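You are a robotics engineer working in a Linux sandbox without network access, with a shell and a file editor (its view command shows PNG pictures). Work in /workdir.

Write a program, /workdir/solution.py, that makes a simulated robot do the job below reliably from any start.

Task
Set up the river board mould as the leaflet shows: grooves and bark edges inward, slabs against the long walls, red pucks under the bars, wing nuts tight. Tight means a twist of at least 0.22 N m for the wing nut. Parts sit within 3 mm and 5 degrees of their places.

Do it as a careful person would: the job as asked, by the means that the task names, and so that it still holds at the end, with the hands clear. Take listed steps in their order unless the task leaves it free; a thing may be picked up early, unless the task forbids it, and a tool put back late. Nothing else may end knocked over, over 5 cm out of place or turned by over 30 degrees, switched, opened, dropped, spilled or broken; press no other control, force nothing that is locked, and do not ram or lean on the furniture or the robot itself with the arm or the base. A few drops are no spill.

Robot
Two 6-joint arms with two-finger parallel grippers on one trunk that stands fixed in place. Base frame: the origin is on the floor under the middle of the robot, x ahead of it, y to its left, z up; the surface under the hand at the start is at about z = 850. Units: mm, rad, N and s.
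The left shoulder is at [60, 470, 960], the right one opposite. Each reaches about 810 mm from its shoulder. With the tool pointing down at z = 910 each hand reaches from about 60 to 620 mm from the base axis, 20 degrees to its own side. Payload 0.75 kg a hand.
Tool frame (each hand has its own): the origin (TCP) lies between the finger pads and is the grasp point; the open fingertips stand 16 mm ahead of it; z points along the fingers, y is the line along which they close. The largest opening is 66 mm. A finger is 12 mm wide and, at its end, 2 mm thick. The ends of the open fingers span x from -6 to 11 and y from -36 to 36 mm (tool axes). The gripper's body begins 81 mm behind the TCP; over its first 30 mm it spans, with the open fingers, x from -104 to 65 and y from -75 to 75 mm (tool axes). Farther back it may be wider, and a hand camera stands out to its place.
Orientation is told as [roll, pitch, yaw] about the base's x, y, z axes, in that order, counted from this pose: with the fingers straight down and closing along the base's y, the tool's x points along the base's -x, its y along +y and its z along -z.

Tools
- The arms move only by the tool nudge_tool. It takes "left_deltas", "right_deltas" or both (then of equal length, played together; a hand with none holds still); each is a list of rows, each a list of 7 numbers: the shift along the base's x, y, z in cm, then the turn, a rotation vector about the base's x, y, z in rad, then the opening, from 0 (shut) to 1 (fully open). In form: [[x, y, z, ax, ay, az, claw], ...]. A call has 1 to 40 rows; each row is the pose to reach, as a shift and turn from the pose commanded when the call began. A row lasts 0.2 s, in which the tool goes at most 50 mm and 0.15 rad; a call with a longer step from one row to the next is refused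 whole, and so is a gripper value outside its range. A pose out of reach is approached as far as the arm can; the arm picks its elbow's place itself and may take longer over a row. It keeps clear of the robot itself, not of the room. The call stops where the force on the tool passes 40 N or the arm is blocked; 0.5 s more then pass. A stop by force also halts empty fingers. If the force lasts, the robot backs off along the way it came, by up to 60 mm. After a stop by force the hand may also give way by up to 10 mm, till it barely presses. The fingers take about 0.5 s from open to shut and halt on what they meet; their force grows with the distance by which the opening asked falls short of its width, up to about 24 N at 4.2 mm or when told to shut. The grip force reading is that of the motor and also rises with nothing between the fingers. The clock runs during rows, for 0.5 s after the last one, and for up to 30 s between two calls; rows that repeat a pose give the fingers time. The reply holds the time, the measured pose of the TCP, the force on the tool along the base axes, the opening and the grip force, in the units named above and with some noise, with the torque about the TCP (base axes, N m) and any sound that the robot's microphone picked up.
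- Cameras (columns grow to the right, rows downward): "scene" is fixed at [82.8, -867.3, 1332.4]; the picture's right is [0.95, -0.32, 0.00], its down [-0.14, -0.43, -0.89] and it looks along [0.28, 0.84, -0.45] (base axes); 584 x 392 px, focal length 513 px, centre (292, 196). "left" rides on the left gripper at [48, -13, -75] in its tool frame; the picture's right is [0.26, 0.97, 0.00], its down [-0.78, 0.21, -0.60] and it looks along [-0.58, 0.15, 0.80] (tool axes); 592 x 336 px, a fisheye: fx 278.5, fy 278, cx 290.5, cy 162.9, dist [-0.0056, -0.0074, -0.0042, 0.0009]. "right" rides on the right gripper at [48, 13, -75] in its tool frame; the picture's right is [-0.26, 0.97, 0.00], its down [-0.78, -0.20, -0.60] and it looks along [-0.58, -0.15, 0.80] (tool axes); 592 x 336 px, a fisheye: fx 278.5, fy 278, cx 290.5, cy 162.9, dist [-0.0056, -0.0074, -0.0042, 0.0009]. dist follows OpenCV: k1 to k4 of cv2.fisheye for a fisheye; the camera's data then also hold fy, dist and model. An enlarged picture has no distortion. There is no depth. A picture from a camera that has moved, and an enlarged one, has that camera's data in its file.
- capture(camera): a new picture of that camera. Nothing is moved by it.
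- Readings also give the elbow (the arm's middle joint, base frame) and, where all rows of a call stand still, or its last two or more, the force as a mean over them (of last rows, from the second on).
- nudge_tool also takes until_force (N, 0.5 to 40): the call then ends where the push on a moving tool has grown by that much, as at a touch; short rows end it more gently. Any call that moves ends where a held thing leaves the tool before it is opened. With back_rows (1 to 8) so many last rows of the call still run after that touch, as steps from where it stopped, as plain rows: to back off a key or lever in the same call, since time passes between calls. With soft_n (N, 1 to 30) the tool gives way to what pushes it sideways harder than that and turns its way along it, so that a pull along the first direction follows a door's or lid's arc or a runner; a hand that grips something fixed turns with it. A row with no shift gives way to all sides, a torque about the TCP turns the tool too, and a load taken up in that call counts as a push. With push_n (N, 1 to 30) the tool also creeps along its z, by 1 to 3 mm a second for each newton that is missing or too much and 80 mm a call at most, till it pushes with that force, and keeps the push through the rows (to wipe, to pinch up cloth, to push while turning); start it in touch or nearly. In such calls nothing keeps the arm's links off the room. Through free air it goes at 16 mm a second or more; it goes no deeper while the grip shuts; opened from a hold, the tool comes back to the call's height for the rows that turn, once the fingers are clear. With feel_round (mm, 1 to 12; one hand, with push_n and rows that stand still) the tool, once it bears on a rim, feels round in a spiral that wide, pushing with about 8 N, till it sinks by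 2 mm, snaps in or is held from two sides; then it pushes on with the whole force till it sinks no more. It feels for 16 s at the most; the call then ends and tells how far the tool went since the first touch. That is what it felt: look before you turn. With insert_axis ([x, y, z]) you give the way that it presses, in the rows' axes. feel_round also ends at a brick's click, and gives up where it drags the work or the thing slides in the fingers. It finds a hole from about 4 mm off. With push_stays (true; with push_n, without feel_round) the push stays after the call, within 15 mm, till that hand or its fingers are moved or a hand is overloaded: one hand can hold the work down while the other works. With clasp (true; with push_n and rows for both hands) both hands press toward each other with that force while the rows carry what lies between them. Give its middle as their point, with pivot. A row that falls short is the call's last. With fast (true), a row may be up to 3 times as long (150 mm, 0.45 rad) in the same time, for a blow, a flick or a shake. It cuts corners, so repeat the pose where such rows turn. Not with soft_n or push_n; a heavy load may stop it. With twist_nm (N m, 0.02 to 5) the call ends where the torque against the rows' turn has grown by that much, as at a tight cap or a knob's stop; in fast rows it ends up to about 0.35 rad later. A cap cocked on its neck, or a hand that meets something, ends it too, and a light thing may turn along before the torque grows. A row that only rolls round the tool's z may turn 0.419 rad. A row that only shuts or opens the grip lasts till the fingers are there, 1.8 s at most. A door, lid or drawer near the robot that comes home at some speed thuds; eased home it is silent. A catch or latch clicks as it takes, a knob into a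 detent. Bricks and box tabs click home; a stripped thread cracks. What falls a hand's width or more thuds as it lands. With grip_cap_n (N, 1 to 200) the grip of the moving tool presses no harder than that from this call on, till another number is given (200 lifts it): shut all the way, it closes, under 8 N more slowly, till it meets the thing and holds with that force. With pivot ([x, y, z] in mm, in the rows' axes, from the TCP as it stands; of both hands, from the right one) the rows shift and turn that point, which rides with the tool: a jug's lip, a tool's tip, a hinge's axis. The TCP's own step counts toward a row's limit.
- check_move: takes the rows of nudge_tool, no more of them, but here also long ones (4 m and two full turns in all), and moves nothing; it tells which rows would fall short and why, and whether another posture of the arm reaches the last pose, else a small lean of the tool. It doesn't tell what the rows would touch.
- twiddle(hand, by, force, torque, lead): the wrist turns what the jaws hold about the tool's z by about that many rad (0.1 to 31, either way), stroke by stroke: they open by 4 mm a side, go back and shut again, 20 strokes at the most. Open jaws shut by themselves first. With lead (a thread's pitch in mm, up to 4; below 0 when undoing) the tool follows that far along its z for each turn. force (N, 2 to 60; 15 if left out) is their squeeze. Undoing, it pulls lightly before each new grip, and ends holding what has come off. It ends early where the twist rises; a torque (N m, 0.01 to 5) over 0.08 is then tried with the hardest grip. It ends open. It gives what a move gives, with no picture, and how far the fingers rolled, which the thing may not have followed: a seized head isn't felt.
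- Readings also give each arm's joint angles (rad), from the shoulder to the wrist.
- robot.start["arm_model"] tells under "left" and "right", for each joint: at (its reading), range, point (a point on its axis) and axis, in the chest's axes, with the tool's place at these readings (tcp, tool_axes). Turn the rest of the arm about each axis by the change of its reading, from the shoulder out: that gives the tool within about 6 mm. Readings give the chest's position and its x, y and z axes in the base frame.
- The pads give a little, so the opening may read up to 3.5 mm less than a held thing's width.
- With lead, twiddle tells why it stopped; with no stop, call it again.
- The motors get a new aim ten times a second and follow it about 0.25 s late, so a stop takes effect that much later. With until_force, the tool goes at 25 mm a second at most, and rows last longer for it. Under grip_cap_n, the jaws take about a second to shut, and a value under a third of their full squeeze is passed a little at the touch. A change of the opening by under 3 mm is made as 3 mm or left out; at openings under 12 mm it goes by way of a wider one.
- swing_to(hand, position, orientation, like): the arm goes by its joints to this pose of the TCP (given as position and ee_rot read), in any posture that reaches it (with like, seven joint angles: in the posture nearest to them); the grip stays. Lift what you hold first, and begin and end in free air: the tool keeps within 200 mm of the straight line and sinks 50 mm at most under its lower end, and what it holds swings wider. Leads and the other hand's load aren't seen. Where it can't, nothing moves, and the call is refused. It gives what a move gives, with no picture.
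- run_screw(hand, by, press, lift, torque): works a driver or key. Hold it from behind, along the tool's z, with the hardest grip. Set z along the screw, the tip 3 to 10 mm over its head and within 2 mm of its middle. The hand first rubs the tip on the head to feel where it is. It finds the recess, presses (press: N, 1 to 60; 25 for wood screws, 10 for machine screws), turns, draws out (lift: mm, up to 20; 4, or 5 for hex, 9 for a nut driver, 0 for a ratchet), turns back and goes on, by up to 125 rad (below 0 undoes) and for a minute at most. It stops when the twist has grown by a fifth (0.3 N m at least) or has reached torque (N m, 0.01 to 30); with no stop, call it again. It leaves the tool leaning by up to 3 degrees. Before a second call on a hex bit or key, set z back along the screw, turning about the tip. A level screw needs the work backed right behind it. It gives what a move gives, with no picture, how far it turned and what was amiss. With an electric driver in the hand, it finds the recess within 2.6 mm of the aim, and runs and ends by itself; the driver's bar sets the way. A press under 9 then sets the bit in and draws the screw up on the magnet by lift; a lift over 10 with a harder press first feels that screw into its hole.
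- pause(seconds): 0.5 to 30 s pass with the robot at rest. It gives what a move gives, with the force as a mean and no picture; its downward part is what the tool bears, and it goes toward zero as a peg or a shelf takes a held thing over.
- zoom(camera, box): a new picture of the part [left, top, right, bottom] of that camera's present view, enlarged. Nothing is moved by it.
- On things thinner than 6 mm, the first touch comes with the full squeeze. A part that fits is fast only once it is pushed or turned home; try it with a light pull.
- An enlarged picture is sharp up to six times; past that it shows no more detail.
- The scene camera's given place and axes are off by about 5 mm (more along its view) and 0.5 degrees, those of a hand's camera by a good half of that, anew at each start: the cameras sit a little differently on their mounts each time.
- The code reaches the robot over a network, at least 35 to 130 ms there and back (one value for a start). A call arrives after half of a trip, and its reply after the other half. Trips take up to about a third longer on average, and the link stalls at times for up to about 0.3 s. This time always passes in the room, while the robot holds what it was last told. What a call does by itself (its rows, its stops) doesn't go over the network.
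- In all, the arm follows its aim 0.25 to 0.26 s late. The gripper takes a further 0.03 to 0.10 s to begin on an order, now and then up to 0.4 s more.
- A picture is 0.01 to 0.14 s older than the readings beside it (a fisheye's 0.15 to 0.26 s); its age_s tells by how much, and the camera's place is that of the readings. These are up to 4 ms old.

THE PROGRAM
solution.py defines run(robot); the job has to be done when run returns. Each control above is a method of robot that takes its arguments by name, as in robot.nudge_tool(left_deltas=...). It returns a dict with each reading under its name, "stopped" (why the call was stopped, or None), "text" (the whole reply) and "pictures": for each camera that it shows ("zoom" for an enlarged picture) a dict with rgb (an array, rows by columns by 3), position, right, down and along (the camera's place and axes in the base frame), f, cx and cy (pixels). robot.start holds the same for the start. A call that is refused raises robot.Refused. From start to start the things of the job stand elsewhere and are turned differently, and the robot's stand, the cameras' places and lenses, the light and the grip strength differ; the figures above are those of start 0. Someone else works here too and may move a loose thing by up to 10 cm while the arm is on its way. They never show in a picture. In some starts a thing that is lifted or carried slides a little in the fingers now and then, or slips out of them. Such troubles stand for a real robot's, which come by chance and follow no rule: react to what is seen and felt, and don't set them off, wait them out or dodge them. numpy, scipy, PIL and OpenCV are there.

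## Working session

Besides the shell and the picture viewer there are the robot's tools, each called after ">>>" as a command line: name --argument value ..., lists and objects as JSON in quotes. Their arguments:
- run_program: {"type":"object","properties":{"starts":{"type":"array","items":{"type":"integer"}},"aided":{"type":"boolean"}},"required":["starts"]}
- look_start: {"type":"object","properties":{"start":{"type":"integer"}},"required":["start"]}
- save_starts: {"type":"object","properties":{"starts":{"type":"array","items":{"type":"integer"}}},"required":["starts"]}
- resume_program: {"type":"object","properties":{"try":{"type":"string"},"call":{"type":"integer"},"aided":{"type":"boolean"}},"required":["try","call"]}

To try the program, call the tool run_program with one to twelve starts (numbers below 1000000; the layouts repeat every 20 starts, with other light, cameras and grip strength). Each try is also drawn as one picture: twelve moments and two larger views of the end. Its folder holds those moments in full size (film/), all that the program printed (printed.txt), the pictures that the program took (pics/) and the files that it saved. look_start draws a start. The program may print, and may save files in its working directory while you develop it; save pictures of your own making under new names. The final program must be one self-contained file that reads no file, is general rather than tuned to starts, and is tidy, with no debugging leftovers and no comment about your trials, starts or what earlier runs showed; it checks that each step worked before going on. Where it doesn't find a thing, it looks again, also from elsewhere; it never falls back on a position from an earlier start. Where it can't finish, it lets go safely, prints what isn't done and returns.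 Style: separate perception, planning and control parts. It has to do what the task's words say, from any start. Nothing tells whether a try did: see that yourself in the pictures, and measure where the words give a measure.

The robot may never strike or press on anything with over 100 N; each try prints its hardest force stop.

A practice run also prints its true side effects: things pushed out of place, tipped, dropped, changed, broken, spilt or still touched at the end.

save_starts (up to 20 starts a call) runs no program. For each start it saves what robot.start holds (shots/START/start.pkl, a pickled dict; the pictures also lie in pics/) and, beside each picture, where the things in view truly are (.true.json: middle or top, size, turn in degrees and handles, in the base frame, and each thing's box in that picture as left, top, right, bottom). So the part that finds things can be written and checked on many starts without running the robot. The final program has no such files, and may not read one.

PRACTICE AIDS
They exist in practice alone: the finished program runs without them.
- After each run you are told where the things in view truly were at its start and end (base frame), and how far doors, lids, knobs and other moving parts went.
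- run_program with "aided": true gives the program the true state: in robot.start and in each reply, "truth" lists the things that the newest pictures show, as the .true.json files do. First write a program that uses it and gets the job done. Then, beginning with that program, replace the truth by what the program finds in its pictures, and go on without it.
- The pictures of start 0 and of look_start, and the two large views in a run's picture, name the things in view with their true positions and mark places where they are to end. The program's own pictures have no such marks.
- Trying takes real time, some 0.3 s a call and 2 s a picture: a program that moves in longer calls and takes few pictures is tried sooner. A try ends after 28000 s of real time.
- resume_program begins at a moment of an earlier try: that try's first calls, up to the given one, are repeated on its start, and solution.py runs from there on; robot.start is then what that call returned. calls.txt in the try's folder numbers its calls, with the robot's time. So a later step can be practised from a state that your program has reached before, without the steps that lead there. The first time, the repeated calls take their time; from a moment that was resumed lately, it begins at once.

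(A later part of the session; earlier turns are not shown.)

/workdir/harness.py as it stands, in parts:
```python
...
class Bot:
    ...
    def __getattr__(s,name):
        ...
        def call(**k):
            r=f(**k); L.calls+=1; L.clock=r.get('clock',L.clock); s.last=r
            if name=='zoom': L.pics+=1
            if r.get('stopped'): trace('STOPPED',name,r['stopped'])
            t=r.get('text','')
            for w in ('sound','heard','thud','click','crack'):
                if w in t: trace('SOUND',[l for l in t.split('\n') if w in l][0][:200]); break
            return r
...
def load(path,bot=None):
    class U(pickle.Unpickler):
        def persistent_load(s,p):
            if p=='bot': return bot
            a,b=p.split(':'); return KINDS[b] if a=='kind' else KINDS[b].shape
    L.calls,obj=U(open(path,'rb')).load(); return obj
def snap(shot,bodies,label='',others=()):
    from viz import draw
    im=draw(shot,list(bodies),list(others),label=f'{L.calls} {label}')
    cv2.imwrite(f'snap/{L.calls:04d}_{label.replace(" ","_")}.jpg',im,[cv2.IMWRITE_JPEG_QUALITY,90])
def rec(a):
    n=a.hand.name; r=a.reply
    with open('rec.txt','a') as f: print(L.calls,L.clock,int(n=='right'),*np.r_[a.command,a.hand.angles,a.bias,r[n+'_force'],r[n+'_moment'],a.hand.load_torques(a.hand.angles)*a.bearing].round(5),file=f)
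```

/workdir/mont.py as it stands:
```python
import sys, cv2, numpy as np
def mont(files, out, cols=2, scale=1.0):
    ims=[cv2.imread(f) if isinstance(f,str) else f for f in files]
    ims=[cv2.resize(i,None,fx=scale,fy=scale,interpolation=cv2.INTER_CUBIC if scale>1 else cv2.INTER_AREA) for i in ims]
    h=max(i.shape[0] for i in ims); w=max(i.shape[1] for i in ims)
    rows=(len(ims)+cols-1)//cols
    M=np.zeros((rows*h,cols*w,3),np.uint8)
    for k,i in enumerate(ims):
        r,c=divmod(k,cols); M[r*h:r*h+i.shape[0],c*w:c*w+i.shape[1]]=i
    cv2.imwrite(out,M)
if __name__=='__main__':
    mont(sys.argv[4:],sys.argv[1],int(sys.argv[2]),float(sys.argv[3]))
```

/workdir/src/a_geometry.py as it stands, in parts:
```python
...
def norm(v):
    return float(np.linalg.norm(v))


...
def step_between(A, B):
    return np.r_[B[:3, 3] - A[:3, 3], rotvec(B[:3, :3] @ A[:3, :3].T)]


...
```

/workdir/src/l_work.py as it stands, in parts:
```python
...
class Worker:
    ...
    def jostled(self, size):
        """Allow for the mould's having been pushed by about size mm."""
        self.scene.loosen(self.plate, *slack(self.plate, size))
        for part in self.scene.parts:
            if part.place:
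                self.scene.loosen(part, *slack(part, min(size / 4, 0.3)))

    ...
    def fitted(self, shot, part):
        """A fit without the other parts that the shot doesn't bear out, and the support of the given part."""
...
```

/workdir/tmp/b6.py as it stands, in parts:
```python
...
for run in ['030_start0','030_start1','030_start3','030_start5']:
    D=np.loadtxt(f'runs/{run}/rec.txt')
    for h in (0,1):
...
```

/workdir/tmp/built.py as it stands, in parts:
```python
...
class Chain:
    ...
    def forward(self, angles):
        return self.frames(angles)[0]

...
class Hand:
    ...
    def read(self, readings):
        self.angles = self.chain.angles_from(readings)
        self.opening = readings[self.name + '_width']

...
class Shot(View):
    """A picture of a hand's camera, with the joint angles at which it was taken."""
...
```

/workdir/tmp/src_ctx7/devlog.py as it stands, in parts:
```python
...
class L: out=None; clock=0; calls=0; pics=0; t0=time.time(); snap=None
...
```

View /workdir/tmp/a.png

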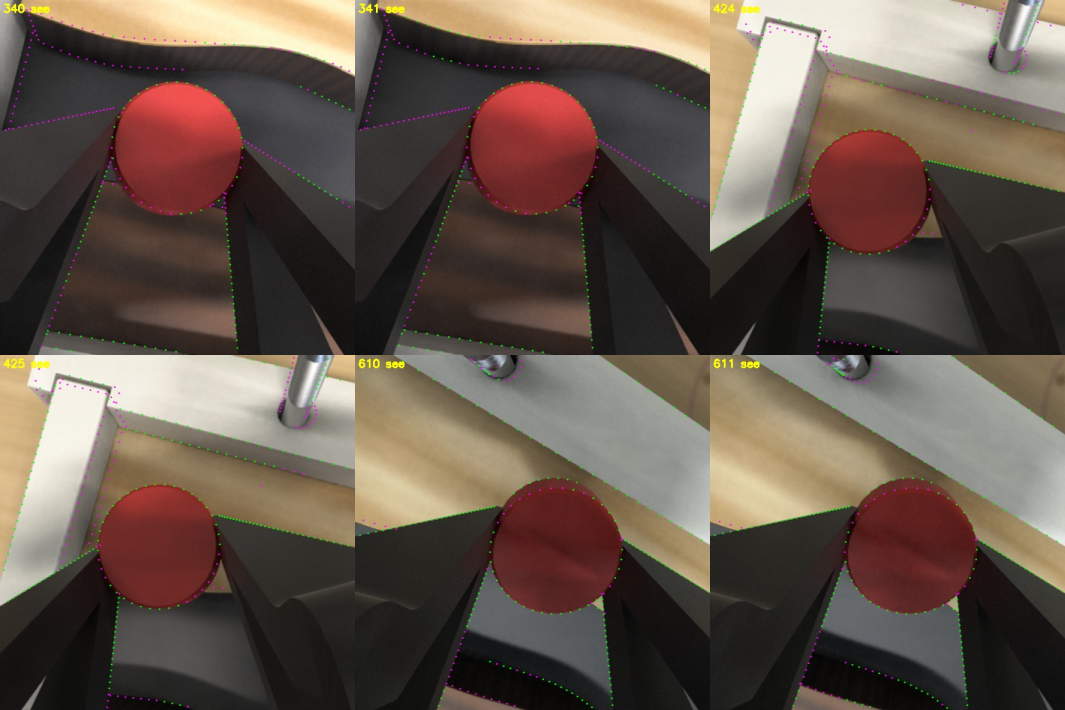

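```bash
cd /workdir && X="home [1-9]\| CK \|seek\|learn\|slide"; W=140 ./lr 034_start21 428 462 "$X" | grep -v "saw\|slips"; W=140 ./lr 034_start32 292 320 "$X\| fit "; ls runs/034_start21/snap | grep "^04[2-6]" | paste -sd' '; ls runs/034_start32/snap | grep "^0\(29\|3[01]\)" | paste -sd' '
```

```text
[429 921s] fit right [0.85 655.] [0.14 -0.08 -0.41 -0.07 -0.05 -0.01] [plate 0.85, LW 0.90, bar 0.92, bar 0.45, ash 0.89]
[429 921s] fit right [0.85 656.] [0.14 -0.08 -0.41 -0.07 -0.05 -0.01] [plate 0.85, LW 0.90, bar 0.92, bar 0.46, ash 0.89]
[429 921s] fit right [0.85 656.] [0.13 -0.18 -0.47 -0.06 -0.07 -0.01] [plate 0.86, LW 0.90, bar 0.92, bar 0.48, ash 0.91]
[431 926s] fit right [0.71 464.] [0.18 0.26 -0.05 0.05 -0.02 0.02] [bar 0.54, ash 0.85, EW 0.46]
[431 926s] fit right [0.7 462.] [0.18 0.26 -0.05 0.05 -0.02 0.02] [bar 0.54, ash 0.85, EW 0.46]
[431 926s] fit right [0.7 468.] [0.28 0.38 -0.02 0.05 -0.01 0.01] [bar 0.54, ash 0.85, EW 0.46]
[431 926s] home 0 [0.7 -1.69 -3.73 0.77 -1.04 -4.06] 0.4
[435 932s] misses [-0.17 0.4 -1.69 -0.15 0.61 -1.65]
[436 934s] misses [0.1 -0.42 2.6 0.15 0.02 1.86]
[436 934s] misses [0.1 -0.42 2.6 0.15 0.02 1.86]
[438 939s] fit right [0.65 426.] [0.03 -0. 0.01 0. 0.01 0.] [bar 0.76, ash 0.79, EW 0.46]
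[438 939s] misses [0.07 -0.17 5.24 0.01 -0.5 2.36]
[439 941s] misses [0.78 -0.49 7.79 0.73 -0.72 4.43]
[441 943s] fit right [0.62 412.] [-0.04 -0.1 0.12 -0.02 -0.01 -0.01] [bar 0.29, ash 0.90, EW 0.48]
[441 943s] fit right [0.64 409.] [-0.04 -0.1 0.12 -0.02 -0.01 -0.01] [bar 0.59, ash 0.90, EW 0.48]
[441 943s] fit right [0.68 435.] [-0.06 -0.17 0.94 0.06 -0.03 -0.04] [bar 0.61, ash 0.87, EW 0.48]
[443 946s] fit right [0.66 469.] [-0.01 -0.03 0.05 -0. -0.01 -0.01] [bar 0.54, ash 0.84, EW 0.47]
[443 946s] fit right [0.68 466.] [-0.01 -0.03 0.05 -0. -0.01 -0.01] [bar 0.61, ash 0.84, EW 0.47]
[443 946s] fit right [0.68 468.] [-0. -0.08 0.11 0.01 -0.01 -0.01] [bar 0.64, ash 0.84, EW 0.47]
[443 946s] home 0 [0.47 0.2 2.93 0.24 -0.54 -4.3] 2.4
[446 951s] misses [-0.53 -0.87 -4.19 -0.49 -0.58 -3.8]
[447 952s] misses [-0.88 -1. -1.67 -0.8 -0.16 -0.77]
[447 952s] misses [-0.88 -1. -1.67 -0.8 -0.16 -0.77]
[449 957s] fit right [0.69 482.] [0.1 0.01 -0.33 0.01 0.04 0.] [LW 1.00, bar 0.55, ash 0.79, EW 0.74]
[449 957s] fit right [0.7 482.] [0.1 0.01 -0.33 0.01 0.04 0.] [LW 1.00, bar 0.58, ash 0.79, EW 0.74]
[449 957s] fit right [0.71 480.] [0.22 0.1 -0.59 -0.02 0.04 0.01] [LW 1.00, bar 0.59, ash 0.80, EW 0.74]
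[449 957s] misses [-1.09 -2.03 -2.03 -1.01 -1.17 -0.77]
[450 960s] misses [-0.98 -1.99 -2.09 -0.9 -1.21 -0.71]
[452 961s] fit right [0.65 440.] [-0.04 0.04 -0.13 0. -0.02 -0.] [LW 0.17, bar 0.84, bar 0.64, ash 0.78, EW 0.36]
[452 961s] fit right [0.65 440.] [-0.04 0.04 -0.13 0. -0.02 -0.] [LW 0.17, bar 0.84, bar 0.68, ash 0.78, EW 0.36]
[454 964s] fit right [0.72 477.] [0.02 0.05 -0.16 -0.01 0.04 0.01] [LW 0.99, bar 0.60, ash 0.82, EW 0.75]
[454 964s] fit right [0.73 477.] [0.02 0.05 -0.16 -0.01 0.04 0.01] [LW 0.99, bar 0.63, ash 0.82, EW 0.75]
[454 964s] home 0 [0.13 0.73 -0.9 0.06 0.17 -1.41] 0.3
[454 964s] misses [0.13 0.73 -3.9 0.06 0.17 -4.41]
[455 966s] misses [-0.12 0.44 -0.85 -0.19 -0.17 -1.63]
[455 966s] misses [-0.12 0.44 -0.85 -0.19 -0.17 -1.63]
[457 972s] fit right [0.67 471.] [-0.01 -0.01 0.06 0.01 -0. 0.] [bar 0.49, ash 0.78, EW 0.50]
[457 972s] fit right [0.63 459.] [-0.02 -0.01 0.05 0.01 -0.01 0.] [bar 0.57, ash 0.76, EW 0.50]
[457 972s] fit right [0.69 470.] [-0.07 0.02 0.25 0.02 0.01 -0.01] [bar 0.55, ash 0.77, EW 0.50]
[457 972s] misses [-0.62 -0.53 1.53 -0.69 -0.98 -1.14]
[458 974s] misses [-0.41 -0.51 2.8 -0.48 -0.96 0.09]
[460 975s] fit right [0.71 529.] [0.02 -0.03 -0.1 -0.04 0.01 -0.] [LW 0.99, bar 0.76, bar 0.54, ash 0.82, EW 0.72]
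[460 975s] fit right [0.66 516.] [0.01 -0.03 -0.09 -0.04 0.01 -0.] [LW 0.97, bar 0.76, bar 0.56, ash 0.81, EW 0.72]
[460 975s] fit right [0.72 527.] [0.08 -0.11 -0.38 -0.09 0. -0.] [LW 0.99, bar 0.80, bar 0.55, ash 0.82, EW 0.75]
[460 975s] !!! SETBACK found no way in
[293 570s] saw ash 0.79 [-0.1 -0.15 -0.16 -0.07 0.03 -0.01]
[293 570s] home 0 [0.42 -0.93 -2.85 -0.06 -0.86 -2.43] 0.2
[308 589s] slips [0.62 0.15 0.58 0.17 0.24 0.21 0.19 0.61 0.55 0.62 0.54 0.63 0.53]
[308 589s] saw ash 0.61 [0.1 0.08 0.52 -0.41 0.08 0.06]
[308 589s] misses [1.67 -2.18 14.06 -0.23 -1.95 17.8]
[310 594s] misses [-2.38 0.48 -1.77 -1.7 0.41 -0.51]
[311 594s] slips [0.54 0.11 0.63 0.31 0.21 0.2 0.2 0.68 0.21 0.54 0.55 0.53 0.53]
[311 594s] saw ash 0.55 [-0.19 -0.01 0.48 -0.33 -0.02 0.01]
[311 594s] misses [-2.2 0.48 -3.05 -1.49 0.42 -0.19]
[312 597s] misses [-2.51 0.9 -2.74 -1.84 0.84 0.02]
[313 597s] slips [0.47 0.13 0.62 0.35 0.23 0.17 0.17 0.56 0.23 0.47 0.56 0.54 0.54]
[313 597s] saw ash 0.72 [-0.63 -3.41 3.15 -6.1 0.68 -0.37]
[313 597s] misses [-1.08 3.26 -20.82 -2. 5.3 11.8]
[314 602s] misses [-1.7 2.23 -4.05 -1.67 2.28 1.27]
[315 602s] slips [0.37 0.12 0.64 0.34 0.2 0.19 0.17 0.71 0.23 0.37 0.5 0.48 0.46]
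[315 602s] saw ash 0.56 [-0.57 -6.07 1.72 -4.3 0.47 0.02]
[315 602s] misses [-1.24 7.7 -16.29 -1. 8.94 10.08]
[316 606s] misses [0.15 5.36 -3.51 -0.44 5.49 2.48]
[317 606s] slips [0.63 0.27 0.62 0.34 0.3 0.31 0.25 0.64 0.63 0.63 0.59 0.58 0.54]
[317 606s] saw ash 0.64 [-0.64 -5.57 2.19 -4.29 0.5 -0.03]
[317 606s] misses [0.78 10.29 -16.22 0.21 11.68 10.81]
[317 606s] !!! SETBACK the part does not go down
[320 610s] saw ash 0.67 [0.08 0.15 -0.58 0.36 0.03 0.13]
[320 610s] release cost 0.14294850164672301
0420_see.jpg 0423_see.jpg 0427_see.jpg 0429_see.jpg 0431_see.jpg 0438_see.jpg 0441_see.jpg 0443_see.jpg 0449_see.jpg 0452_see.jpg 0454_see.jpg 0457_see.jpg 0460_see.jpg 0463_see.jpg 0465_see.jpg 0467_see.jpg
0291_see.jpg 0293_see.jpg 0308_see.jpg 0311_see.jpg 0313_see.jpg 0315_see.jpg 0317_see.jpg
```

```bash
cd /workdir && python3 mont.py tmp/a.png 4 0.5 runs/034_start21/snap/{0431,0438,0449,0457}_see.jpg runs/034_start32/snap/{0308,0311,0313,0317}_see.jpg
```

```text
(no output)
```

View /workdir/tmp/a.png

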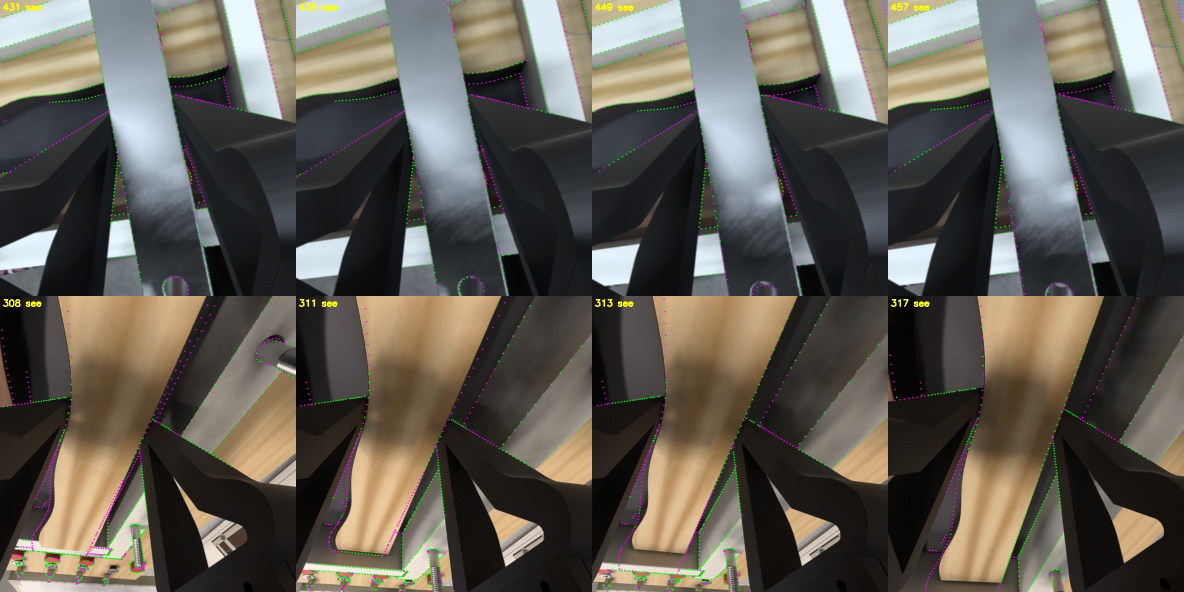

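```bash
cd /workdir && ls runs/034_start22 | paste -sd' ' | cut -c1-600; ls runs/034_start22/pics | sed -n 100,112p | paste -sd' '; cat runs/034_start22/pics/$(ls runs/034_start22/pics | grep json | sed -n 60p); sed -n '/^class View/,/^class Fit/p' src/d_vision.py
```

```text
c105.ck c153.ck c187.ck c211.ck c248.ck c286.ck c299.ck c310.ck c321.ck c351.ck c367.ck c387.ck c41.ck c410.ck c425.ck c440.ck c465.ck c484.ck c510.ck c538.ck c567.ck c590.ck c623.ck c65.ck c650.ck c67.ck c678.ck c733.ck c736.ck c739.ck c74.ck c755.ck c756.ck c757.ck c758.ck c759.ck c760.ck c761.ck c762.ck c763.ck c764.ck c765.ck c85.ck calls.txt film film.png log.txt pics printed.txt rec.txt snap solution.py
166_zoom.png 174_zoom.json 174_zoom.png 180_zoom.json 180_zoom.png 184_zoom.json 184_zoom.png 189_zoom.json 189_zoom.png 193_zoom.json 193_zoom.png 195_zoom.json 195_zoom.png
{"position": [520.5, 416.0, 1027.8], "right": [-0.0857, 0.9951, 0.0497], "down": [0.9284, 0.0617, 0.3663], "along": [0.3615, 0.0775, -0.9292], "f": 483.1, "cx": 300.7, "cy": 345.3, "age_s": 0.251}class View:
    """An undistorted picture. Its screens are the robot's own bodies that may stand in the way."""

    def __init__(self, picture, camera, screens=()):
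        self.camera, self.screens = camera, list(screens)
        self.image = cv2.GaussianBlur(picture['rgb'].astype(np.float32), (0, 0), 0.7)
        self.focal, self.centre = picture['f'], np.array([picture['cx'], picture['cy']]) - 0.5
        self.size = np.array(self.image.shape[1::-1])

    @property
    def eye(self):
        return self.camera.T[:3, 3]

    def project(self, points):
        """Pixels and depths of points in the base frame."""
        local = (points - self.eye) @ self.camera.T[:3, :3]
        return local[..., :2] / np.maximum(local[..., 2:], 1e-3) * self.focal + self.centre, local[..., 2]

    def rays(self, pixels):
        flat = (np.asarray(pixels, float) - self.centre) / self.focal
        return np.concatenate([flat, np.ones_like(flat[..., :1])], -1) @ self.camera.T[:3, :3].T

    def on_level(self, pixels, z):
        rays = self.rays(pixels)
        return self.eye + rays * (z - self.eye[2]) / np.minimum(rays[..., 2:], -1e-3)

    def shows(self, points, border=3):
        pixels, depth = self.project(points)
        return (depth > 15) & ((pixels > border) & (pixels < self.size - 1 - border)).all(-1)

    def hidden(self, points, bodies=()):
        hidden = np.zeros(len(points), bool)
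        for body in [*bodies, *self.screens]:
            back = inv(body.T)
            eye, local = apply(back, self.eye), apply(back, points)
            for solid in body.shape.solids:
                hidden |= solid.hides(eye, local, body.margin)
        return hidden

    def colours(self, pixels):
        pixels = np.asarray(pixels, np.float32)
        return cv2.remap(self.image, pixels[..., 0], pixels[..., 1], cv2.INTER_LINEAR,
                         borderMode=cv2.BORDER_REPLICATE)


def ramp(value, low, high, least=0.0):
    return np.clip((value - low) / (high - low), least, 1)


def warmth(rgb):
    """About 0 for grey and white things and 0.2 or more for the wooden board."""
    return (rgb[..., 0] - rgb[..., 2]) / (rgb[..., 0] + rgb[..., 2] + 20)


def redness(rgb):
    return (rgb[..., 0] - rgb[..., 1]) / (rgb[..., 0] + rgb[..., 1] + 20)


def plausibility(looks, outline, inside, outside):
    """How well the colours on the two sides of each candidate edge suit the material."""
    rise = functools.partial(ramp, least=0.15)
    contrast = np.log((inside.mean(-1) + 8) / (outside.mean(-1) + 8))
    grey = rise(-warmth(inside), -0.22, -0.12)
    rules = {DARK: np.where(outline, rise(-contrast, -0.1, 0.3), 0.15) * grey,
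             WHITE: grey * rise(inside.mean(-1), 35, 70),
             METAL: np.maximum(grey, 0.5),
             RED: rise(redness(inside), 0.15, 0.3) * np.where(outline, rise(-redness(outside), -0.4, -0.2), 0.4),
             HOLE: grey * rise(contrast, -0.3, 0.1)}
    result = np.ones(inside.shape[:-1])
    for look, value in rules.items():
        result = np.where(looks == look, value, result)
    return result


class Edges:
    """The visible edge samples of some bodies in one view, and the picture's edges near them."""

    CANDIDATES = 5

    def __init__(self, view, bodies, others=(), gap=5.0):
        self.view, self.bodies = view, list(bodies)
        rows = [self._facing(view, body, index, gap) for index, body in enumerate(self.bodies)]
        rows = np.vstack([np.zeros((0, 13)), *rows])
        world = self._world(rows[:, 0].astype(int), rows[:, 1:4])
        rows = rows[~view.hidden(world, {*self.bodies, *others})] if len(rows) else rows
        self.owner, self.local = rows[:, 0].astype(int), rows[:, 1:4]
        self.pixels, self.normals = rows[:, 4:6], rows[:, 6:8]
        self.looks, self.outline, self.tangents = rows[:, 8], rows[:, 9] > 0.5, rows[:, 10:]

    @staticmethod
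    def _facing(view, body, index, gap):
        seen = body.shape.seen_from(apply(inv(body.T), view.eye), body.T[2, :3])
        seen = seen[view.shows(apply(body.T, seen[:, :3]))]
        pixels, ahead, out = (view.project(apply(body.T, seen[:, :3] + 0.1 * step))[0]
                              for step in (0, seen[:, 3:6], seen[:, 6:9]))
        normals = unit((ahead - pixels)[:, ::-1] * [1, -1])
        normals *= np.where((normals * (out - pixels)).sum(1) < 0, -1, 1)[:, None]
        cells = np.c_[np.round(pixels / gap), np.round(normals * 1.3)]
        keep = np.sort(np.unique(cells, axis=0, return_index=True)[1])
        return np.c_[np.full(len(seen), index), seen[:, :3], pixels, normals, seen[:, 9:], seen[:, 3:6]][keep]

    def _world(self, owner, local):
        poses = np.array([body.T for body in self.bodies]).reshape(-1, 4, 4)[owner]
        return np.einsum('nij,nj->ni', poses[:, :3, :3], local) + poses[:, :3, 3]

    def __len__(self):
        return len(self.owner)

    @property
    def points(self):
        return self._world(self.owner, self.local)

    def search(self, reach):
        """Find the candidate edges within reach pixels along each sample's normal."""
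        offsets = np.arange(-int(reach) - 3, int(reach) + 4)
        along = self.normals[:, ::-1] * [1, -1]
        lines = self.pixels[:, None] + offsets[:, None] * self.normals[:, None]
        strips = np.array([self.view.colours(lines + side * along[:, None]) for side in (-2, 0, 2)])
        colours = strips.mean(0)
        light = colours ** GAMMA
        across = np.linalg.norm(light[:, 2:] - light[:, :-2], axis=-1)
        low, mid, high = across[:, 1:-3], across[:, 2:-2], across[:, 3:-1]
        step = np.linalg.norm(np.sqrt(colours[:, 4:-2] + 10) - np.sqrt(colours[:, 2:-4] + 10), axis=-1) ** 2
        slant = np.linalg.norm(np.sqrt(strips[2] + 10) - np.sqrt(strips[0] + 10), axis=-1)[:, 3:-3] ** 2
        strength = step / (step + 0.25) * step / (step + slant + 1e-6) * ((mid >= low) & (mid > high))
        strength *= plausibility(self.looks[:, None], self.outline[:, None], colours[:, :-6], colours[:, 6:])
        place = offsets[3:-3] + 0.5 * (low - high) / np.minimum(low - 2 * mid + high, -1e-6)
        best = np.argsort(-strength, 1)[:, :self.CANDIDATES]
        self.strength = np.take_along_axis(strength, best, 1)
        self.found = np.where(self.strength > 0, np.take_along_axis(place, best, 1), 0)

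    def linearised(self, frames):
        """Each sample's present offset along its normal, and its rates against the frames' steps."""
        view, points = self.view, self.points
        pixels, depth = view.project(points)
        flat = (pixels - view.centre) / view.focal
        push = np.c_[self.normals, -(self.normals * flat).sum(1)] @ view.camera.T[:3, :3].T
        push *= (view.focal / depth)[:, None]
        rates = np.zeros((len(self), 6 * len(frames)))
        for i, frame in enumerate(frames):
            if frame is view.camera:
                sign = -np.ones(len(self))
            elif frame in self.bodies:
                sign = self.owner == self.bodies.index(frame)
            else:
                continue
            rates[:, 6 * i:6 * i + 6] = np.c_[push, np.cross(points - frame.T[:3, 3], push)] * sign[:, None]
        return ((pixels - self.pixels) * self.normals).sum(1), rates

    def matched(self, offsets, width):
        """The best candidate's distance from each sample, and its weight."""
        misses = self.found - offsets[:, None]
        weights = self.strength / (1 + (misses / width) ** 2) ** 2
        best = weights.argmax(1)[:, None]
        return np.take_along_axis(misses, best, 1)[:, 0], np.take_along_axis(weights, best, 1)[:, 0]


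def spread(shift, turn):
    """A covariance of steps, from the standard deviations of shift (mm) and turn (degrees)."""
    return np.diag(np.r_[np.broadcast_to(shift, 3), np.broadcast_to(turn, 3) * DEG] ** 2)


def lever(origin, new_origin):
    """Takes a step that is told about one origin to the same step told about another."""
    matrix = np.eye(6)
    matrix[:3, 3:] = np.cross(np.eye(3), np.asarray(new_origin) - origin).T
    return matrix


def own_axes(T):
    """Takes a step that is told in the axes of T to the same step in base axes."""
    return block_diag(T[:3, :3], T[:3, :3])


class Fit:
```

```bash
cd /workdir && python3 - <<'EOF'
s=open('harness.py').read()
s=s.replace("""            if name=='zoom': L.pics+=1
""","""            if name=='zoom': L.pics+=1
            with open('replies.pk','ab') as g: pickle.dump((L.calls,name,{**r,'pictures':{c:{**p,'rgb':cv2.imencode('.png',p['rgb'])[1]} for c,p in r.get('pictures',{}).items()}}),g)
""")
s+='''
class Replay:
    """Gives the recorded replies of a run, whatever is asked."""
    class Refused(Exception): pass
    class End(BaseException): pass
    def __init__(s,run,last=10**9):
        s.replies={}; s.end=last
        with open(f'/workdir/runs/{run}/replies.pk','rb') as f:
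            while True:
                try: n,name,r=pickle.load(f)
                except EOFError: break
                s.replies[n]=(name,r)
    def reply(s,n):
        r=s.replies[n][1]
        return {**r,'pictures':{c:{**p,'rgb':cv2.imdecode(p['rgb'],-1)} for c,p in r['pictures'].items()}}
    def __getattr__(s,name):
        def call(**k):
            L.calls+=1
            if L.calls>s.end or L.calls not in s.replies or s.replies[L.calls][0]!=name: raise Replay.End(L.calls,name)
            L.clock=s.replies[L.calls][1].get('clock',L.clock)
            return s.reply(L.calls)
        return call
'''
open('harness.py','w').write(s)
EOF
df -h /workdir | tail -1; du -sh runs | tail -1
cat > tmp/t1.py <<'EOF'
import sys; sys.path.insert(0,'/workdir')
from harness import *
from o_job import *
import json
L.out=sys.stdout
def shot_at(run,call,job):
    r=np.loadtxt(f'runs/{run}/rec.txt'); x=r[r[:,0]<call][-1]; hand=job.scene.hands[int(x[2])]
    f=[f for f in glob.glob(f'runs/{run}/pics/*.json') if abs(int(os.path.basename(f).split('_')[0])-call)<=1]
    f=sorted(f,key=lambda f:abs(int(os.path.basename(f).split('_')[0])-call))[0]
    p=json.load(open(f)); p['rgb']=cv2.imread(f.replace('.json','.png'))[...,::-1]
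    hand.angles=x[9:15]; return hand,p
if __name__=='__main__':
    run,ck,call=sys.argv[1],sys.argv[2],int(sys.argv[3])
    job,_,_=load(f'runs/{run}/c{ck}.ck'); sc=job.scene
    hand,p=shot_at(run,call,job); hand.opening=28.1
    os.makedirs('tmp/w/snap',exist_ok=True); os.chdir('tmp/w')
    print(np.sqrt(np.diag(sc.covariance)[sc.blocks[sc.plate]]))
    shot=Shot(hand,p)
    for i,size in enumerate((0,5)):
        job.worker.jostled(size)
        fit,_=job.worker.fitted(shot,None)
        print(step_between(sc.plate.T,fit.twins[sc.plate].T)*[1,1,1,57,57,57])
        L.calls=i; snap(shot,fit.bodies+shot.screens,'t')
EOF
python3 tmp/t1.py 034_start22 410 424; python3 mont.py tmp/a.png 2 1 tmp/w/snap/000{0,1}_t.jpg
```

```text
/dev/vda        252G  4.4G   77G   6% /
2.8G	runs
[1.02 0.99 0.02 0.   0.   0.  ]
[410 0s 1r]    fit right [ 0.78 84.  ] [ 0. -0. -0. -0.  0. -0.] ['ash slab 0.05', 'end wall 0.05', 'long wall 0.02']
[-0. -0.  0. -0.  0. -0.]
[0 0s 1r]    fit right [ 0.78 84.  ] [ 0. -0. -0. -0.  0. -0.] ['ash slab 0.06', 'end wall 0.04', 'long wall 0.02']
[-0. -0.  0. -0.  0. -0.]
```

View /workdir/tmp/a.png

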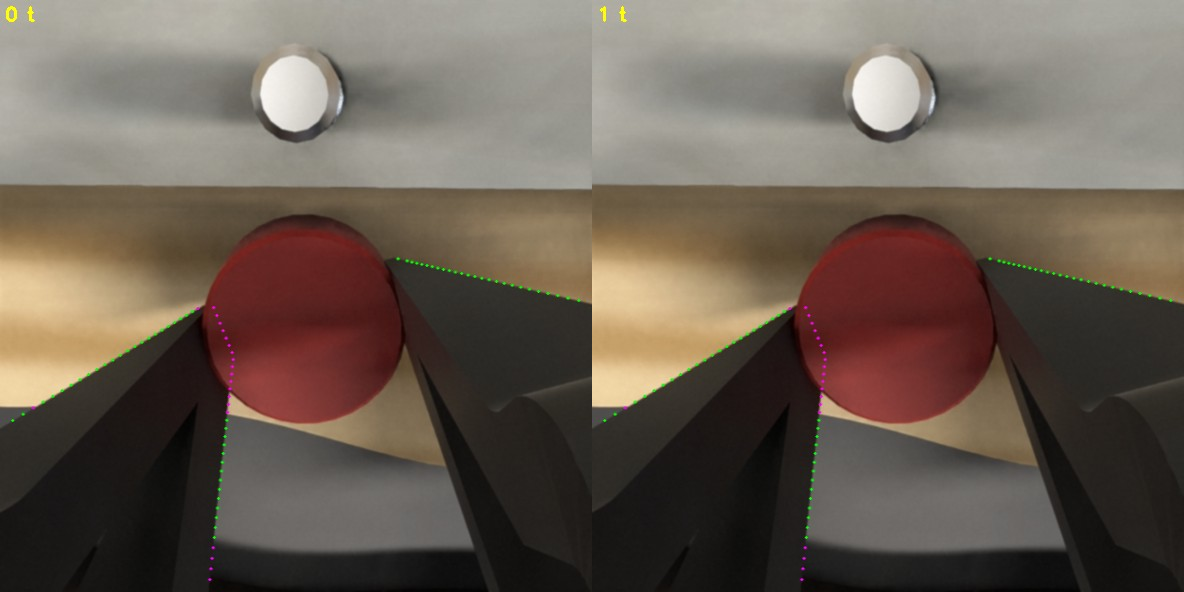

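```bash
cd /workdir && python3 - <<'EOF'
s=open('tmp/t1.py').read()
a=s.index("    f=[f for f"); b=s.index("    p=json.load")
s=s[:a]+"""    eye=(hand.chain.forward(x[9:15])@hand.given_mount)[:3,3]
    f=min(glob.glob(f'runs/{run}/pics/*zoom.json'),key=lambda f:norm(np.array(json.load(open(f))['position'])-eye)); print(f)
"""+s[b:]
open('tmp/t1.py','w').write(s)
EOF
python3 tmp/t1.py 034_start22 410 424; python3 mont.py tmp/a.png 2 1 tmp/w/snap/000{0,1}_t.jpg
```

```text
runs/034_start22/pics/469_zoom.json
[1.02 0.99 0.02 0.   0.   0.  ]
[410 0s 1r]    fit right [  0.63 281.  ] [-0.06  0.09 -0.06  0.02  0.03 -0.01] ['ash slab 0.73', 'end wall 0.29', 'long wall 0.38']
[ 0.1  -0.16  0.    0.   -0.   -0.05]
[0 0s 1r]    fit right [  0.64 285.  ] [-0.01 -0.02 -0.08  0.   -0.01 -0.  ] ['ash slab 0.34', 'end wall 0.30', 'long wall 0.42']
[ 0.82 -1.45  0.    0.    0.    0.15]
```

View /workdir/tmp/a.png

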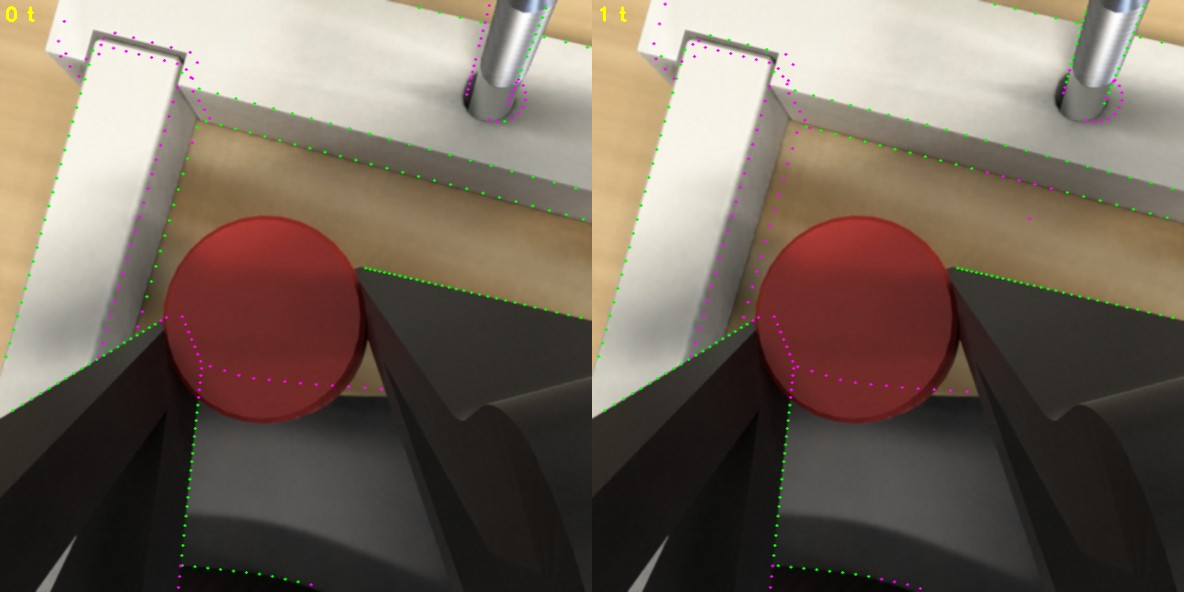

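```bash
cd /workdir && grep -h "shut.* 23.7" runs/03[0-4]*/log.txt | awk '{print $5}' | sort | uniq -c | paste -sd' '; X="home [1-9]\| CK \|seek\|learn\|slide\| fit "; W=130 ./lr 034_start24 145 192 "$X"; W=130 ./lr 034_start20 148 162 "$X"; W=200 ./lr 034_start25 236 238; grep -n "def long_wall_shape" -A16 src/c_parts.py; grep -n "Kind(" src/c_parts.py; ls runs/034_start24/snap | grep "^01[4-9]" | paste -sd' '
```

```text
      4 0.0       1 21.6       1 21.7       7 21.8       1 21.9       2 22.0       1 22.1       3 22.2       1 22.3       6 22.6       3 22.8       6 22.9
[145 286s] saw EW 0.73 [-0.28 0.04 -0.16 -0.03 -0.08 0.01]
[145 286s] home 0 [0.33 0.2 -4.31 0.81 0.41 -4.31] 0.2
[148 290s] misses [-0.77 -0.18 0.63 0.02 -0.19 0.63]
[148 290s] misses [-0.77 -0.18 0.63 0.02 -0.19 0.63]
[152 296s] saw EW 0.55 [0.59 -0.22 -0.03 -0.06 0.04 0.34]
[152 296s] placed [-0.64 1.07 -0.03 -0.03 -0.07 0.79]
[152 296s] === move EW right place 4.4 [0. -0. 20.] lean 60
[155 310s] !!! SETBACK lost a EW
[162 327s] refind [0.9]
[162 327s] found EW [385.08 82.6 958.31] 108.55046700886153 [-0.14 -0.99 0.]
[162 327s] === move EW right place 4.4 [0. -0. 20.] lean 60
[165 341s] saw EW 0.4 [-0.23 -0. 0.5 0.04 -0.23 0.03]
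[165 341s] home 0 [-1.15 -1.4 -4.72] 0.5
[166 345s] home 0 [-0.27 -1.72 -1.88] 0.3
[167 346s] shut 19.2 20.0 skew 0.3
[169 350s] slips [0.11 0.13 0.08 0.1 0.06 0.08 0.07 0.24 0.17 0.11 0.09 0.09 0.17]
[169 350s] !!! SETBACK lost a EW
[172 353s] slips [0.28 0.1 0.07 0.04 0.06 0.04 0.14 0.2 0.21 0.28 0.16 0.12 0.09]
[173 357s] home 0 [0.89 -4.24 -30.36] 3.0
[184 386s] refind [0.89]
[184 386s] found EW [385.52 90.46 957.81] 43.7795708971869 [-0.13 -0.99 0.]
[184 386s] === move EW right place 4.5 [0. 0. 20.] lean 60
[187 400s] saw EW 0.42 [-0.04 -0. 0.43 0.04 -0.31 0.06]
[187 400s] home 0 [-3.51 -0.81 -5.66] 0.5
[189 405s] home 0 [-0.29 0.16 -4.41] 0.4
[192 408s] shut 19.2 20.0 skew 0.3
[148 292s] misses [-1.09 0.36 0.8 -1.33 0.38 0.45]
[148 292s] misses [-1.09 0.36 0.8 -1.33 0.38 0.45]
[152 296s] saw EW 0.91 [-0.14 -1.4 0.02 -0.02 0. -0.1]
[152 296s] placed [1.13 1.55 0.02 -0. -0.02 0.11]
[152 296s] === move EW right place 0.7 [-0. -0. 20.] lean 15
[155 307s] !!! SETBACK lost a EW
[161 321s] refind [0.84]
[161 321s] found EW [370.66 27.73 877.24] 84.29574527287231 [0.05 0. 1.]
[161 321s] === move EW right place 0.7 [-0. -0. 20.] lean 15
[237 437s] fit left [0.67 1072.] [-0.03 0.16 -0.02 -0.04 0.03 -0.04] [plate 0.48, LW 0.44, LW 0.54, bar 0.71, walnut 0.88, ash 0.98]
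40:def long_wall_shape(size=LONG_WALL, groove=GROOVE, hole=4.45, sx=STUD_X):
41-    """The grooves are on the +y side."""
42-    shape = Shape(4.0)
43-    (x, y), height, (a, b, depth) = (size[0] / 2, size[1] / 2), size[2], groove
44-    shape.prism([(-x, -y), (x, -y), (x, y), (b, y), (b, y - depth), (a, y - depth), (a, y),
45-                 (-a, y), (-a, y - depth), (-b, y - depth), (-b, y), (-x, y)], 0, height, WHITE)
46-    for side in (-1, 1):
47-        shape.rim((side * sx, 0, height), hole, 1, HOLE, hole=True, count=20)
48-    for xs, ys in (((-x, x), (-y, y - depth)), ((-a, a), (0, y)), ((b, x), (0, y)), ((-x, -b), (0, y))):
49-        shape.solids.append(Solid(box_corners(xs, ys, (0, height))))
50-    return shape
51-
52-
53-def block_shape(size, look):
54-    shape = Shape(3.0)
55-    shape.prism(rectangle(*size[:2]), 0, size[2], look)
56-    shape.solids.append(Solid(extruded(rectangle(*size[:2]), 0, size[2])))
120:BASE_PLATE = Kind('plate', plate_shape(), DARK, 1, 0, np.pi)
121:LONG = Kind('long wall', long_wall_shape(), WHITE, 2, 0.32, 2 * np.pi)
122:END = Kind('end wall', block_shape(END_WALL, WHITE), WHITE, 2, 0.12, np.pi, (0, -BOARD_THICKNESS / 2, -BOARD_THICKNESS),
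124:ASH_SLAB = Kind('ash slab', slab_shape(ASH_WIDTHS), ASH, 1, 0.22, 2 * np.pi)
125:WALNUT_SLAB = Kind('walnut slab', slab_shape(WALNUT_WIDTHS), WALNUT, 1, 0.21, 2 * np.pi)
126:PUCK = Kind('puck', disc_shape(PUCK_RADIUS, PUCK_HEIGHT, RED), RED, 4, 0.01, 0)
127:CLAMP = Kind('bar', bar_shape(), METAL, 2, 0.25, np.pi)
128:WASHER = Kind('washer', disc_shape(WASHER_RADIUS, WASHER_HEIGHT, METAL, 4.4), MIRROR, 4, 0.006, 0, (8, 0))
129:NUT = Kind('wing nut', nut_shape(), MIRROR, 4, 0.025, np.pi, rests=(UPRIGHT, ON_SIDE))
0140_see.jpg 0143_see.jpg 0145_see.jpg 0152_see.jpg 0155_see.jpg 0160_look.jpg 0162_look.jpg 0165_see.jpg 0169_see.jpg 0172_see.jpg 0182_look.jpg 0184_look.jpg 0187_see.jpg 0194_see.jpg 0196_see.jpg 0198_see.jpg
```

```bash
cd /workdir && python3 mont.py tmp/a.png 4 0.5 runs/034_start24/snap/{0152,0155,0165,0169,0187,0194}_see.jpg runs/034_start20/snap/{0152,0155}_see.jpg
```

```text
(no output)
```

View /workdir/tmp/a.png

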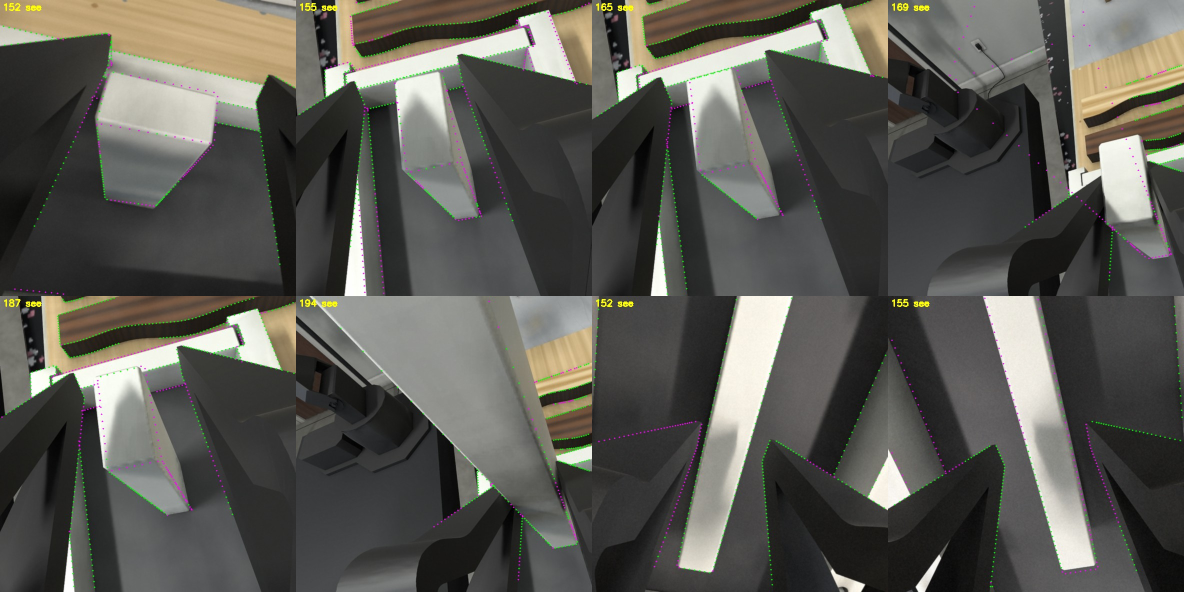

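```bash
cd /workdir && cat src/a_geometry.py | sed -n 18,105p; sed -n 152,247p src/g_search.py; cat src/k_survey.py
```

```text
DEG = np.pi / 180


def norm(v):
    return float(np.linalg.norm(v))


def unit(v):
    v = np.asarray(v, float)
    return v / np.maximum(np.linalg.norm(v, axis=-1, keepdims=True), 1e-12)


def wrap(angle, period=2 * np.pi):
    return (angle + period / 2) % period - period / 2


def rot(vector):
    return Rotation.from_rotvec(np.array(vector, float)).as_matrix()


def rot_z(angle):
    return rot([0.0, 0.0, angle])


def rotvec(R):
    return Rotation.from_matrix(R).as_rotvec()


def rot_between(a, b):
    """The smallest rotation that takes direction a to direction b."""
    axis = np.cross(a, b)
    return rot(unit(axis) * np.arctan2(norm(axis), np.dot(a, b)))


def angle_between(a, b):
    return float(np.arctan2(norm(np.cross(a, b)), np.dot(a, b)))


def pose(position=(0, 0, 0), R=None):
    R = np.eye(3) if R is None else R
    T = np.zeros((*np.broadcast_shapes(np.shape(position)[:-1], R.shape[:-2]), 4, 4))
    T[..., :3, :3], T[..., :3, 3], T[..., 3, 3] = R, position, 1
    return T


def inv(T):
    return pose(-np.einsum('...ji,...j->...i', T[..., :3, :3], T[..., :3, 3]), np.swapaxes(T[..., :3, :3], -1, -2))


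def apply(T, points):
    """One point or rows of points, moved by one pose or by each of many."""
    points = np.asarray(points, float)
    if points.ndim == 1:
        return T[..., :3, :3] @ points + T[..., :3, 3]
    return points @ np.swapaxes(T[..., :3, :3], -1, -2) + T[..., None, :3, 3]


def shifted(T, shift):
    return pose(T[..., :3, 3] + shift, T[..., :3, :3])


def lifted(T, height):
    return shifted(T, np.multiply.outer(height, EZ))


def turned(T, R, pivot):
    return pose((T[..., :3, 3] - pivot) @ R.T + pivot, R @ T[..., :3, :3])


def stepped(T, step):
    """T moved by a step: a shift of its origin and a turn about it, in base axes."""
    return pose(T[..., :3, 3] + step[..., :3], rot(step[..., 3:]) @ T[..., :3, :3])


def step_between(A, B):
    return np.r_[B[:3, 3] - A[:3, 3], rotvec(B[:3, :3] @ A[:3, :3].T)]


def blend(A, B, share):
    return stepped(A, step_between(A, B) * share)


def heading(direction):
    return float(np.arctan2(direction[1], direction[0]))


def level(angle):
    return np.array([np.cos(angle), np.sin(angle), 0.0])
def tried(kind, T, shots, others, tilt):
    """A guess of a part's pose, settled on the shots that see it best, and how well they bear it out."""
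    body = Body(kind.name, kind.shape, T)
    centre = apply(T, kind.shape.centre)
    covariance = lever(centre, body.at) @ spread([2.5, 2.5, 0.7 + min(tilt, 4) / 2], [tilt, tilt, 150 / kind.shape.radius + 1]) \
        @ lever(centre, body.at).T
    fit = Fit(best_shots(shots, centre, 4), [body], [body], covariance, others, 3.5 if kind is NUT else 5.0).hunt(300).settle()
    if tilt < 1:
        body.T = pose([*body.at[:2], T[2, 3]], rot_z(heading(body.T[:3, 0])))
    return evenly_supported(fit, body), body


def flat_guesses(kind, shots, region, levels, covers, most):
    """Poses in which a part with a flat top may lie on one of the levels, with a rough score."""
    cell = 2.5 if kind.shape.radius > 50 else 1.5
    count = int(kind.period * kind.shape.radius / (1.8 * cell)) + 1
    found = []
    for R, z in itertools.product(kind.rests, levels):
        height, templates = top_templates(kind.shape, kind.resting(R, z), np.arange(count) * kind.period / count)
        found += Overhead(shots, height, region, kind.shape.radius * 0.6, cell, kind.look, covers).soften(cell).sweep(templates, most, 15)
    return sorted(found, key=lambda item: -item[0])[:most + len(levels)]


def sighted_template(shape, rest, eye, z):
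    """The template of a shape at the pose rest, as the eye sees it against the level z."""
    def cast(points):
        return (eye + (points - eye) * (z - eye[2]) / (points[:, 2:] - eye[2]))[:, :2]

    local_eye = apply(inv(rest), eye)
    seen = shape.seen_from(local_eye, rest[2, :3])[::2]
    seen = seen[~np.any([solid.hides(local_eye, seen[:, :3], -0.4) for solid in shape.solids], 0)]
    points, ahead, inside = (cast(apply(rest, seen[:, :3] + step)) for step in (0, seen[:, 3:6], -1.5 * unit(seen[:, 6:9])))
    return rest, points, unit((ahead - points)[:, ::-1] * [1, -1]), inside[::3]


def nut_guesses(kind, shots, region, levels, covers, most):
    """Poses in which a wing nut may stand or lie: grey spots with edges in all directions are tried."""
    found = []
    for z in levels:
        overhead = Overhead(shots, z + 10, region, 20, 1.5, kind.look, covers)
        spots = [spot for spot in overhead.spots(most + 8, 22)
                 if all(solid.distance(apply(inv(body.T), spot)) > 2 for body in covers for solid in body.shape.solids)]
        for spot in spots[:most]:
            for shot in best_shots(shots, spot, 1):
                eye = shot.eye - [*spot[:2], 0]
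                near = Overhead([shot], spot[2], circle(24, 8, spot[:2]), 25, 1.0, kind.look).soften(1.0)
                for R in kind.rests:
                    yaws = np.arange(0, np.pi if R is UPRIGHT else 2 * np.pi, 10 * DEG)
                    found += near.sweep([sighted_template(kind.shape, kind.resting(rot_z(yaw) @ R, z), eye, spot[2])
                                         for yaw in yaws], 2, 14)
    found.sort(key=lambda item: -item[0])
    return [(score, T) for i, (score, T) in enumerate(found)
            if all(norm(step_between(T, other)[:3]) > 4 for _, other in found[:i])][:2 * most]


def seek(kind, shots, region, levels, others, count):
    """Up to count parts of a kind that the shots show within a region, apart from the other bodies."""
    guesses = (nut_guesses if kind is NUT else flat_guesses)(kind, shots, region, levels, others if kind is NUT else [], count + 3)
    results = []
    for score, T in guesses:
        if all(clearance(Body(kind.name, kind.shape, T), other, 0) > -6 for other in others):
            tilt = 4 if kind is END or T[2, 2] < 0.5 else 0.5
            results.append((score, *tried(kind, T, shots, others, tilt)))
    found = []
    for score, support, body in sorted(results, key=lambda result: -result[1] * result[0] ** 0.5):
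        ok = len(found) < count and support > 0.5 and all(clearance(body, other, 0) > -3 for other in [*others, *found]) \
            and all(norm((body.at - other.at)[:2]) > 12 for other in [*others, *found] if other.shape is kind.shape)
        trace('   seek', kind.name, '*' if ok else ' ', round(score, 2), round(support, 2), apply(body.T, kind.shape.centre).round(0), round(heading(body.T[:3, 0]) / DEG), round(angle_between(body.T[:3, 2], EZ) / DEG))
        if ok:
            found.append(body)
    return found


def find_plate(shots, z=TABLE_Z + BOARD_THICKNESS + PLATE_HEIGHT):
    """The mould's frame, roughly, with its y pointing away from the robot."""
    height, templates = top_templates(BASE_PLATE.shape, pose((0, 0, z)), np.arange(-180, 0, 4) * DEG)
    return Overhead(shots, height, rectangle(400, 440) + [420, 0], 170, 5, DARK).soften(8).sweep(templates, 1, 60)[0]


def learn(scene, shot, parts=None, fingers=False, wide=True, least=0.45):
    """Update the scene from a shot, if the fit is borne out. Returns the fit, or None."""
    fit = scene.fit(shot, parts, fingers, wide)
    support, count = fit.support()
    trace('   learn', shot.hand.name, round(support, 2), count, (fit.strayed()[:6] * [1, 1, 1, 57, 57, 57]).round(1))
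    if support < least or count < 25:
        return None
    scene.accept(fit)
    return fit


def resting_spread(part):
    """How far off a part that was just found may be: most are known to lie flat on the board."""
    centre = apply(part.T, part.shape.centre)
    loose = part.kind is END or part.T[2, 2] < 0.9999
    covariance = spread([4, 4, 3 if loose else 0.15], [4 if loose else 0.05] * 2 + [200 / part.shape.radius])
    return lever(centre, part.at) @ covariance @ lever(centre, part.at).T
from j_motion import *
# ======================================================================================
# Control 2: the first look round
# ======================================================================================

FIRST_LOOKS = [(400, -40, 0), (400, -20, 80), (470, -120, 0), (400, 60, 30), (330, -100, -30)]
BOARD_LOOKS = {'right': [(130, 190, 300, 45), (300, 140, 300, 0), (420, 150, 260, 0), (430, 10, 260, 0), (400, 30, 280, -70),
                         (270, -20, 320, 0)],
               'left': [(0, 0, 320, 0), (-20, 20, 300, -80), (-60, 190, 300, -50), (-270, 170, 320, 0), (-240, 0, 320, 0),
                        (-350, 60, 320, -80), (-460, -20, 320, 0), (-480, 170, 320, 0), (-600, 60, 320, 0), (-560, 80, 320, 75)]}
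SEARCH_ORDER = [LONG, CLAMP, WALNUT_SLAB, ASH_SLAB, PUCK, END, WASHER, NUT]


class Survey:
    def __init__(self, scene, arms):
        self.scene, self.arms, self.shots = scene, arms, []

    def look(self, arm, target, distance, yaw):
        for goal in viewpoints(arm.hand, target, distance, yaw * DEG)[:1]:
            with contextlib.suppress(Setback):
                arm.glide([goal], hold=2)
        self.shots.append(arm.shoot_wide())
        learn(self.scene, self.shots[-1], [], fingers=True)

    def refreshed(self):
        return [shot.refresh() for shot in self.shots]

    def settle_on_plate(self, shots):
        for shot in shots:
            if len(Edges(shot.refresh(), [self.scene.plate])) > 120:
                self.scene.accept(self.scene.fit(shot, wide=True), trust=False)
                learn(self.scene, shot)

    def run(self):
        left, right = self.arms
        left.park()
        for count, (x, y, yaw) in enumerate(FIRST_LOOKS, 1):
            self.look(right, np.array([x, y, TABLE_Z + 20]), 320, yaw)
            if count >= 3:
                score, T = find_plate(self.refreshed())
                trace('plate', score, T[:3, 3], heading(T[:3, 0]) / DEG)
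                if score > 0.5:
                    break
        self.scene.plate = self.scene.add(Part(BASE_PLATE, T), spread([25, 25, 0.02], [0.02, 0.02, 5]))
        self.settle_on_plate(self.shots)
        for arm in (right, left):
            for x, y, distance, yaw in BOARD_LOOKS[arm.hand.name]:
                self.look(arm, apply(self.scene.board, (x, y, -10)), distance, yaw)
                self.settle_on_plate(self.shots[-1:])
            arm.park()
        self.find_parts()

    def find_parts(self):
        board = self.scene.board[2, 3] + BOARD_TOP
        for kind in SEARCH_ORDER:
            xs, ys = ((-720, 490), (-110, 260)) if kind is END else BOARD
            region = apply(self.scene.board, box_corners(xs, ys, (0,)))
            for body in seek(kind, self.refreshed(), region, [board + h for h in kind.heights], list(self.scene.parts), kind.count):
                part = Part(kind, body.T)
                self.scene.add(part, resting_spread(part))
            if kind in (ASH_SLAB, WASHER):
                for shot in self.shots:
                    learn(self.scene, shot)
```

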